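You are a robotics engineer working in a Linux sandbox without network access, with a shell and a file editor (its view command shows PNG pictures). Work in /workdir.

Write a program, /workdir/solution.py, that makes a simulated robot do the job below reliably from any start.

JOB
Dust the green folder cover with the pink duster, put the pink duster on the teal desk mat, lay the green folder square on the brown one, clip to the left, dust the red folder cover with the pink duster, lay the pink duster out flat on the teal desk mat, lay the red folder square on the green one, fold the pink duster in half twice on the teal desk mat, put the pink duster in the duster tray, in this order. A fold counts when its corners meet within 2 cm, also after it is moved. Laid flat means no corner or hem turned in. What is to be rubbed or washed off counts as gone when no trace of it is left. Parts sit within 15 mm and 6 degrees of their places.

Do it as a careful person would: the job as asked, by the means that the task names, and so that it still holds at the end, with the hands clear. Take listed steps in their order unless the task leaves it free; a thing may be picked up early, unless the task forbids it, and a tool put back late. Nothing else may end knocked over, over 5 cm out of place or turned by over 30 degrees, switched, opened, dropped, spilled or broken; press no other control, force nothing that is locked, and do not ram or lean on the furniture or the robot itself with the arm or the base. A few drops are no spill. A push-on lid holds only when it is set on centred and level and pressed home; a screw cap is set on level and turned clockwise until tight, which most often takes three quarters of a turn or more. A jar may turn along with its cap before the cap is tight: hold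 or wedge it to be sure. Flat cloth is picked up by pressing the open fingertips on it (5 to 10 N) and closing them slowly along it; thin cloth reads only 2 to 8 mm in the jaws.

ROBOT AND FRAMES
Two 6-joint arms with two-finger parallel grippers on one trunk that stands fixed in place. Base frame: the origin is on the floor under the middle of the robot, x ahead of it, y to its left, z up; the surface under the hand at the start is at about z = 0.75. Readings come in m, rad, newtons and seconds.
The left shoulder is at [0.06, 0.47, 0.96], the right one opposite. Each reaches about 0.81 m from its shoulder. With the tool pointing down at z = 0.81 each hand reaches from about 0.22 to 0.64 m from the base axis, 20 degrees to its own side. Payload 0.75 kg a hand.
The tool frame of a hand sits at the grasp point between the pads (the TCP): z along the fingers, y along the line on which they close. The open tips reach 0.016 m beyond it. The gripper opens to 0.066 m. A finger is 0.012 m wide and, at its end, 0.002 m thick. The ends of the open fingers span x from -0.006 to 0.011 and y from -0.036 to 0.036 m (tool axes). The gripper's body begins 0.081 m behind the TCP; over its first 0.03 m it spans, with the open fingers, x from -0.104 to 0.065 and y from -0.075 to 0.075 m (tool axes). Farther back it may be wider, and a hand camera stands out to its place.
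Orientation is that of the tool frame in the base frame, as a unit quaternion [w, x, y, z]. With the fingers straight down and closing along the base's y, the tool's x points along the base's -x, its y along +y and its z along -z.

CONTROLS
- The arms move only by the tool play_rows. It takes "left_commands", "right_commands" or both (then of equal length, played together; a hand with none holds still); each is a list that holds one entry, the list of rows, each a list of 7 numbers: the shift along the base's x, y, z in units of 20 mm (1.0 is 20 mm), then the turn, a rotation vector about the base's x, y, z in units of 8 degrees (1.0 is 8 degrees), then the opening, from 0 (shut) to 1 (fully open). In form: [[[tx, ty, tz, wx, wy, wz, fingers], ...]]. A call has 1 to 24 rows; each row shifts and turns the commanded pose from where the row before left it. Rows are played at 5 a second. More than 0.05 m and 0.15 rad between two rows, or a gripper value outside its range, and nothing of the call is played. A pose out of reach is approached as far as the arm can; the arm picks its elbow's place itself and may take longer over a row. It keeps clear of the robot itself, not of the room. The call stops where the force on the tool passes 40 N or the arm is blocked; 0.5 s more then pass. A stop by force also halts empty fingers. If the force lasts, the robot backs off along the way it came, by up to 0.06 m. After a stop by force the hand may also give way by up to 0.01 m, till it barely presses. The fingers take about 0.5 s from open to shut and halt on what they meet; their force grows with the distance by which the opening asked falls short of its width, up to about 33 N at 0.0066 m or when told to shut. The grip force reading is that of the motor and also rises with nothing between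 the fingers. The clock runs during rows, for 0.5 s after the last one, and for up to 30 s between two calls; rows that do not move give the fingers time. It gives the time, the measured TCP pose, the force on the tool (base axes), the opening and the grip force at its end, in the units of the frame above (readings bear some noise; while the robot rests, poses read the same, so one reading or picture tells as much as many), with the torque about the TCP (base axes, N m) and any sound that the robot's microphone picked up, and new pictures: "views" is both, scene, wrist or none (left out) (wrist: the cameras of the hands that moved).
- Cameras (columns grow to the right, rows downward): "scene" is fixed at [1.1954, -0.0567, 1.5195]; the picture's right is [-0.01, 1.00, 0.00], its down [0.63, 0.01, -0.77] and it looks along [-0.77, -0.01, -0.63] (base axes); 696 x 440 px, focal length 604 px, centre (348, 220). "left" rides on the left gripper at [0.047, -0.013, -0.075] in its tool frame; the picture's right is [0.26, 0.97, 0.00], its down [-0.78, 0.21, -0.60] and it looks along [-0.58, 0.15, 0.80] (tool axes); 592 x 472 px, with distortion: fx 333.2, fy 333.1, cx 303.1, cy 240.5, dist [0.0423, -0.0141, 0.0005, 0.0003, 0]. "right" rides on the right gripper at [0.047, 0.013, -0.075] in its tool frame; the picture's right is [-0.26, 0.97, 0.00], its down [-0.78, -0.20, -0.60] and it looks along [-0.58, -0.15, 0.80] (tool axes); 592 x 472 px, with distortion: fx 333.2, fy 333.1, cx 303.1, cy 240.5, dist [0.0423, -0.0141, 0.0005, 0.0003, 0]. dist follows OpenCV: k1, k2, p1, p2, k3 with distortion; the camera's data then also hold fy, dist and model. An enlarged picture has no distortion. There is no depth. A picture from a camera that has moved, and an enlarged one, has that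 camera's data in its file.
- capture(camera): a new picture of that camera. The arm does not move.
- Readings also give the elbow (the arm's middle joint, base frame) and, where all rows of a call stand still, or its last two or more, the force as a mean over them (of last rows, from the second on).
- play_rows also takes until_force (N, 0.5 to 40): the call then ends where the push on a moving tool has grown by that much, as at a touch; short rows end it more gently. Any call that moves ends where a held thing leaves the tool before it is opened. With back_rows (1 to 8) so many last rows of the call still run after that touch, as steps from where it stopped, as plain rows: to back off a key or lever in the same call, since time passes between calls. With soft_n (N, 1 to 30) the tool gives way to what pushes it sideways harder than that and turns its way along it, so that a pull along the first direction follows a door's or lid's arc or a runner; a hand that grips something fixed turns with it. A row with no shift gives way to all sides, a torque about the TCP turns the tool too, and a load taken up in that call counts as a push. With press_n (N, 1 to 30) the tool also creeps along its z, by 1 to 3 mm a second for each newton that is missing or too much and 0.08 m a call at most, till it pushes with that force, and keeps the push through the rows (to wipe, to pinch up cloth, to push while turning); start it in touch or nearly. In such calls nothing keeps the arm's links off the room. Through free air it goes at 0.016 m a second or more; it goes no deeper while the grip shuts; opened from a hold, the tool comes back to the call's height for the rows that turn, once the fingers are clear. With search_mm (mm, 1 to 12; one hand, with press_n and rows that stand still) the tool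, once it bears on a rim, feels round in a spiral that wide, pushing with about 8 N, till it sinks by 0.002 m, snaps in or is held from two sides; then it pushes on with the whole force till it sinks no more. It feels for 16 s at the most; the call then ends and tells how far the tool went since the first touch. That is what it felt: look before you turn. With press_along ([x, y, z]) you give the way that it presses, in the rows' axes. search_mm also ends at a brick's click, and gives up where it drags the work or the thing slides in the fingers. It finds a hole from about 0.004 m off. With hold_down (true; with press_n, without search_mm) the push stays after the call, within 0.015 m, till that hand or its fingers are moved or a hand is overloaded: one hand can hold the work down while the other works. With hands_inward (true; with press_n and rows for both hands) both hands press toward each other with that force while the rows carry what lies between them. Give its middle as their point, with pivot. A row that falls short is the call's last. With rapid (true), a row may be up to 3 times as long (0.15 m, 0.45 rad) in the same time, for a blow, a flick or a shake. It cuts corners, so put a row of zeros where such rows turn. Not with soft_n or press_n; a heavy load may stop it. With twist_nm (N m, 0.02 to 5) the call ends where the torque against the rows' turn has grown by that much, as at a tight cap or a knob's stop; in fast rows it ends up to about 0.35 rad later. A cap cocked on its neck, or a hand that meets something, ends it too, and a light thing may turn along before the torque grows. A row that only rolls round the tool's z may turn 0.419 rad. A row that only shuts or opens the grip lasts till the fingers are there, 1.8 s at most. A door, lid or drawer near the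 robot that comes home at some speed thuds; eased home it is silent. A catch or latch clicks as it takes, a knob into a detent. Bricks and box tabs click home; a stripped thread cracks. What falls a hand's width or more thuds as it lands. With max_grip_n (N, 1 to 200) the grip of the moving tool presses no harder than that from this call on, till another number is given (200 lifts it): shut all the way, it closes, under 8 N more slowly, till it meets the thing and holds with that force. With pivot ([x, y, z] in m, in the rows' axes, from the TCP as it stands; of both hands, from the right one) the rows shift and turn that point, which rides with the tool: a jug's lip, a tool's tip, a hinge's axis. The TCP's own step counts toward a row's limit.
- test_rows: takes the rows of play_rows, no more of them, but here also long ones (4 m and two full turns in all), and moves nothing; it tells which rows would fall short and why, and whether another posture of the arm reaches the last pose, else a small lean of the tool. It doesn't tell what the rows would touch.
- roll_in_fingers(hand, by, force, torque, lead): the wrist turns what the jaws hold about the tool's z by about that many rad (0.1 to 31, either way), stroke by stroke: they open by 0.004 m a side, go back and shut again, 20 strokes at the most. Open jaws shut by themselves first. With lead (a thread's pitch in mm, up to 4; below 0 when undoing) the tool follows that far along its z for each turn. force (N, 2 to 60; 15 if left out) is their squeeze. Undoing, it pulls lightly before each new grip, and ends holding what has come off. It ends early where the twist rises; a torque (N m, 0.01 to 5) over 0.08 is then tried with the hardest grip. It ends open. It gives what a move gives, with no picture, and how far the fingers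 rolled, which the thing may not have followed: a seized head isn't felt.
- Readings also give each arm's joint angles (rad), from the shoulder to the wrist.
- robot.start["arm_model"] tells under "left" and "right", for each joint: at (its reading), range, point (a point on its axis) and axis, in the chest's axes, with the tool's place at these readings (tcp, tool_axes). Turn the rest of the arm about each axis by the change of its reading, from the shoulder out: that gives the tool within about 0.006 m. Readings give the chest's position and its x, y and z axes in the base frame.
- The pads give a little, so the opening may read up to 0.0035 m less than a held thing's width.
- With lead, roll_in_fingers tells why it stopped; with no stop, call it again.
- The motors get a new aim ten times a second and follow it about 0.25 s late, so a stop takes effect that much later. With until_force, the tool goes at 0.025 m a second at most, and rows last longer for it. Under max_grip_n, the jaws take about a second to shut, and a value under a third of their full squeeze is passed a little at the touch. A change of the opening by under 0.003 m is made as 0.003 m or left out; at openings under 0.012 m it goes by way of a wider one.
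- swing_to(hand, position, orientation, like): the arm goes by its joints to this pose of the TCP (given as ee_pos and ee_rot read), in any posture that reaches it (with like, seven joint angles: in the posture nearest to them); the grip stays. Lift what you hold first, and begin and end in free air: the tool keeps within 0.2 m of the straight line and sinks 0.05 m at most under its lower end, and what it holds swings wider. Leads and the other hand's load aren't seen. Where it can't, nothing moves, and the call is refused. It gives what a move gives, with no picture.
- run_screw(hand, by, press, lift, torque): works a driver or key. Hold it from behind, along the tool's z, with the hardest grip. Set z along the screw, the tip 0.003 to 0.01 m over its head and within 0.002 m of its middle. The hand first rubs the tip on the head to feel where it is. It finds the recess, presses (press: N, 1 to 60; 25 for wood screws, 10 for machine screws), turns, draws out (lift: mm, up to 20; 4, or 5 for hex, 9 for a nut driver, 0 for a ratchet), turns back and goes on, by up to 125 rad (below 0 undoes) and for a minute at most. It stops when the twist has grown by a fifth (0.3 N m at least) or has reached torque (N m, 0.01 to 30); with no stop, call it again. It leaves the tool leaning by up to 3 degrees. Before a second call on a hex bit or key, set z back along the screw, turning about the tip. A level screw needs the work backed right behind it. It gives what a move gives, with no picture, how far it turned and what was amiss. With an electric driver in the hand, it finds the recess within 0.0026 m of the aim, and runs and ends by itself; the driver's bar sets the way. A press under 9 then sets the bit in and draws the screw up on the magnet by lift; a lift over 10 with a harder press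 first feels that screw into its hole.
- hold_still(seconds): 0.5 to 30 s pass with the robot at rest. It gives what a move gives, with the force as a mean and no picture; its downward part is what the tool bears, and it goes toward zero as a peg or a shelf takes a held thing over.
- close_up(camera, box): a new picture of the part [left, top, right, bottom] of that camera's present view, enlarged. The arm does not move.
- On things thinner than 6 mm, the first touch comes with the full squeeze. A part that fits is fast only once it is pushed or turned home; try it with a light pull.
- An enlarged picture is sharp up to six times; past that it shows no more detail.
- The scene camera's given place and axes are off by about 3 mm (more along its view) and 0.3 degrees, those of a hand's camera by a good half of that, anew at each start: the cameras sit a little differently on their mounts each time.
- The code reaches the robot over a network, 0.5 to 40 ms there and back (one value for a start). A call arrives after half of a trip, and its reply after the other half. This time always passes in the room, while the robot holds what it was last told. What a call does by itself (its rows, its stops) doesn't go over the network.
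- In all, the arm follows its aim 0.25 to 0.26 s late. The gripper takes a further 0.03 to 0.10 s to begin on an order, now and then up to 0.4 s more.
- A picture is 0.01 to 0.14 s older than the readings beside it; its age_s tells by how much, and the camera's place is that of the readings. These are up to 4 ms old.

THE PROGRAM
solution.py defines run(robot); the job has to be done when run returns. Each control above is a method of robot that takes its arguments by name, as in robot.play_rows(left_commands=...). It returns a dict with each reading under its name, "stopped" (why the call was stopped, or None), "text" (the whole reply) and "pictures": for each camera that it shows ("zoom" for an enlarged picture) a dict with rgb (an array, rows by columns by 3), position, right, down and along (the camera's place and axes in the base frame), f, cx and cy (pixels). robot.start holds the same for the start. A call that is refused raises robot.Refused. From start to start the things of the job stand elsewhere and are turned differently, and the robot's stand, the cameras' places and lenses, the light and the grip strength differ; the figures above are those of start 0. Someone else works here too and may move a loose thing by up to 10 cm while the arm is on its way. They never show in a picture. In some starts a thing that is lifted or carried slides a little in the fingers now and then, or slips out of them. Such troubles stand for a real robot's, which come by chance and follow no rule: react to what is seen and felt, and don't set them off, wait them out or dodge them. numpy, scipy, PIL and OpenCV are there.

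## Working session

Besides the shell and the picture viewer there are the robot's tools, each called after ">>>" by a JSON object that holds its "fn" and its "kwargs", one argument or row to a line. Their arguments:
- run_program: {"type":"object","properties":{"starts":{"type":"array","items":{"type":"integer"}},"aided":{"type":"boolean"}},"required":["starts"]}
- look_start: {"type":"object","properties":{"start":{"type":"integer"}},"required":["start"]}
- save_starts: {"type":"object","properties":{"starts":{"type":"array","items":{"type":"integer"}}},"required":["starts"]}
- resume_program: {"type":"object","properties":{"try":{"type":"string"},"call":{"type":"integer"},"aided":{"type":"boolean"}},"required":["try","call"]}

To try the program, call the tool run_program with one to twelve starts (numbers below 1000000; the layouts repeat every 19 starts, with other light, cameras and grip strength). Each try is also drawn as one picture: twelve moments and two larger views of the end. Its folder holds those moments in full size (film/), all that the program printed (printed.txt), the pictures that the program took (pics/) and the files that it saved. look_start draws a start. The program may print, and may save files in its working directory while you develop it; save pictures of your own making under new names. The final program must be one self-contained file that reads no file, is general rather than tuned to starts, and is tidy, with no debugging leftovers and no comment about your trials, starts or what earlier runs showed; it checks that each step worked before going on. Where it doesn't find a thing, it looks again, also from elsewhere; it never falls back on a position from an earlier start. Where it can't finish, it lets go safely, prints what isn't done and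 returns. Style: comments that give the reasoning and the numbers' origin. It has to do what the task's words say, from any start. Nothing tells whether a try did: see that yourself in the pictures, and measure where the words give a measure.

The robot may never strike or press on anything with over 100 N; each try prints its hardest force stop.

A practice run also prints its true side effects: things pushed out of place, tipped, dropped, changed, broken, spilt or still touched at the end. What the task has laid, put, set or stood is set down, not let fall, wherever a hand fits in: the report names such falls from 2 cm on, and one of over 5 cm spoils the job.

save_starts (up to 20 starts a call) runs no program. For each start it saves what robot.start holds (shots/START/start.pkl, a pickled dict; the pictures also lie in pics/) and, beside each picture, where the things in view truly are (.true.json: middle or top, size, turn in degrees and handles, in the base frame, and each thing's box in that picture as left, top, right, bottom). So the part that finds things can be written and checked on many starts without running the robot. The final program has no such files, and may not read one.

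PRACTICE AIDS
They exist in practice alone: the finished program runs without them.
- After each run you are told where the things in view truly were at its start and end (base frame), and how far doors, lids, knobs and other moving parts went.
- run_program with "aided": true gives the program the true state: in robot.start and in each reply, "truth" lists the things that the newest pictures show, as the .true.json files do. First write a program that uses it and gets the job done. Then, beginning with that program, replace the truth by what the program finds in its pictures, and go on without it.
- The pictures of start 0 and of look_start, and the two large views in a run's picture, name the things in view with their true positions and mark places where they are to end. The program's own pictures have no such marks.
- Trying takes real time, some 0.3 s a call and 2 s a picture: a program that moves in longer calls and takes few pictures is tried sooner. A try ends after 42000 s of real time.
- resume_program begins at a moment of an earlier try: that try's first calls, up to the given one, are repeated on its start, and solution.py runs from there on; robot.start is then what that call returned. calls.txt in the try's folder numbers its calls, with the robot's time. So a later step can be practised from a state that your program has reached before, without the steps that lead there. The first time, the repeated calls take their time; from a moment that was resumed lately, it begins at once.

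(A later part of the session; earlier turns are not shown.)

View /workdir/tmp/a.png

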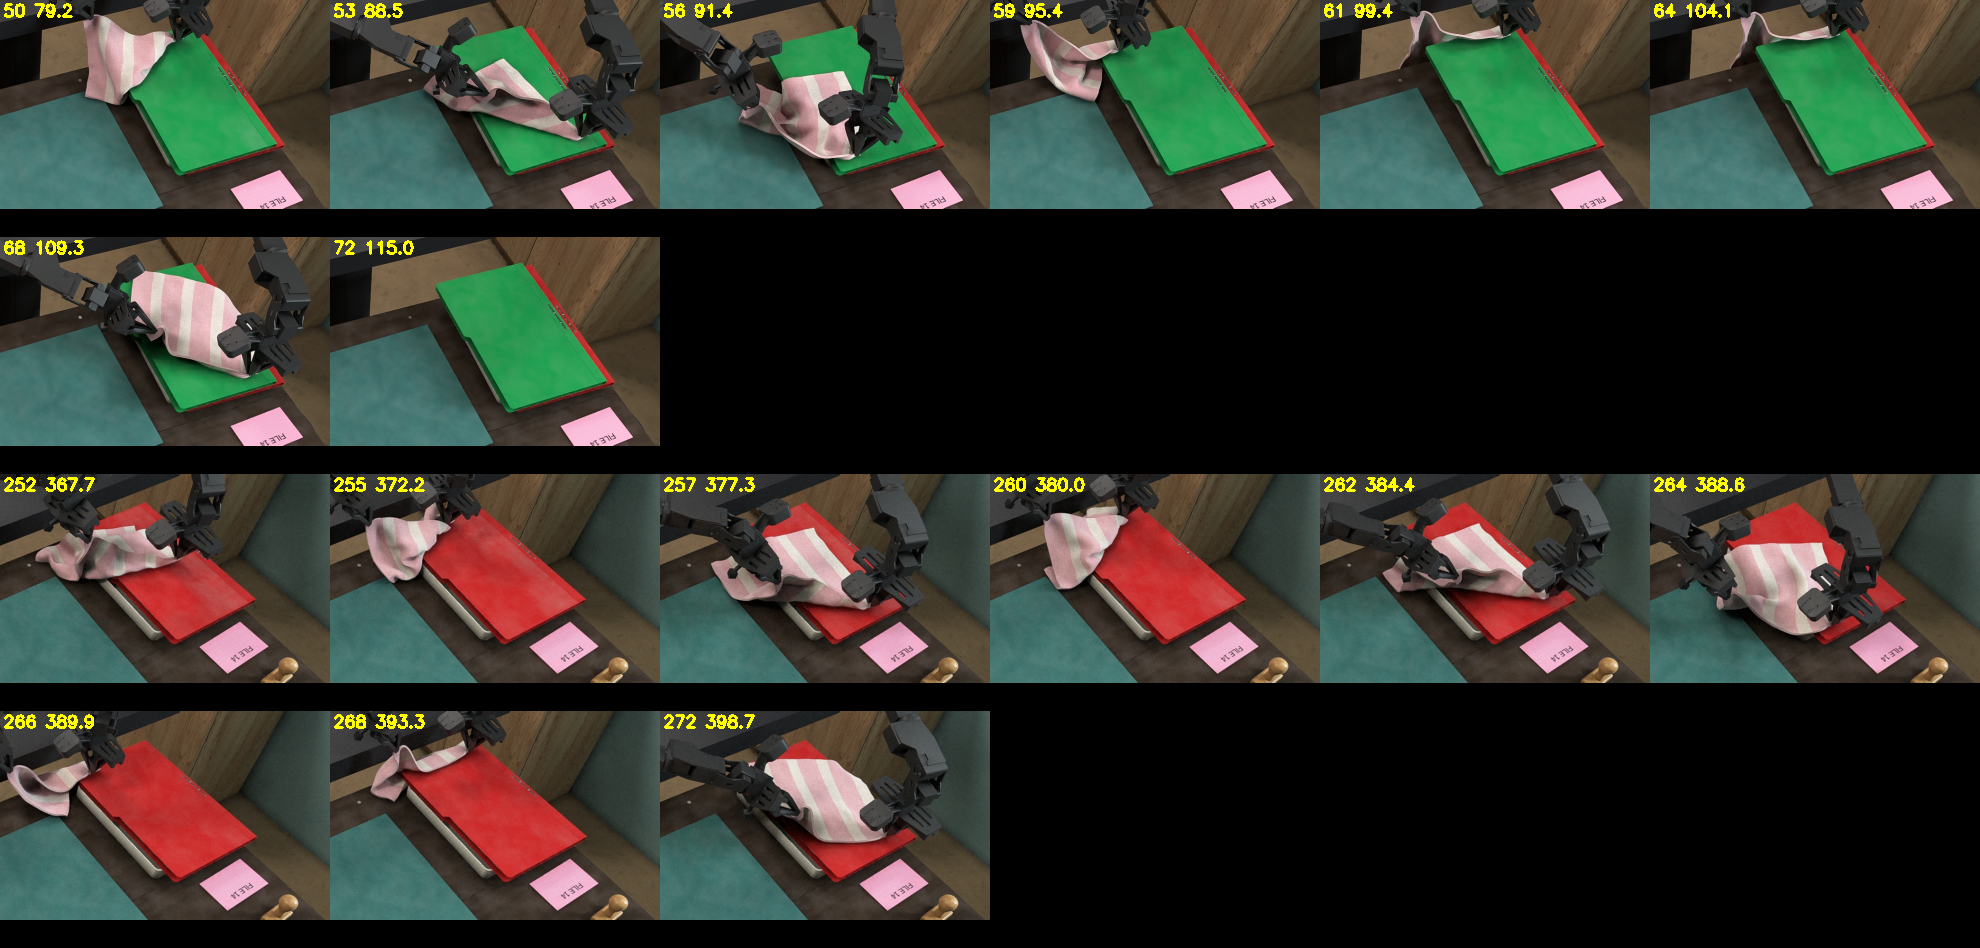

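View /workdir/tmp/b3.png

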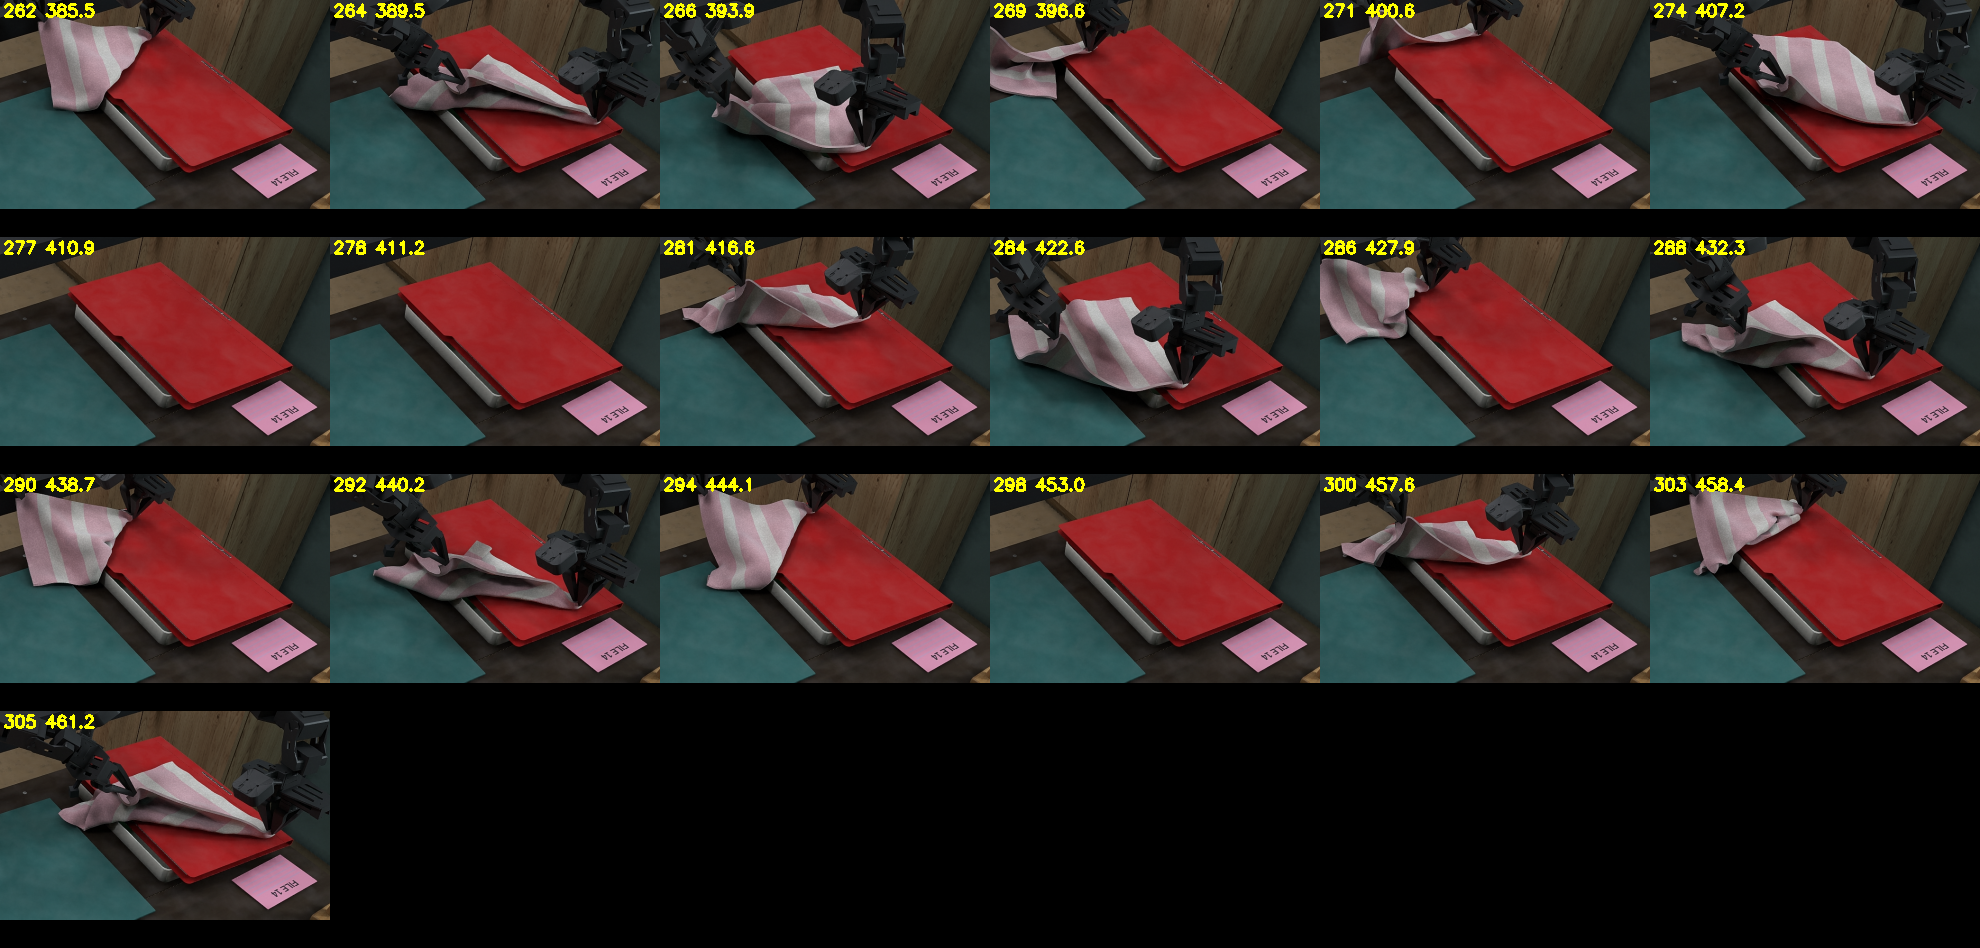

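```bash
cd /workdir; wc -l dev/m_*.py solution.py
```

```text
    65 dev/m_dbg.py
  1144 dev/m_job.py
  1079 dev/m_job_025.py
    80 dev/m_kin.py
   212 dev/m_move.py
   312 dev/m_see.py
  1665 solution.py
  4557 total
```

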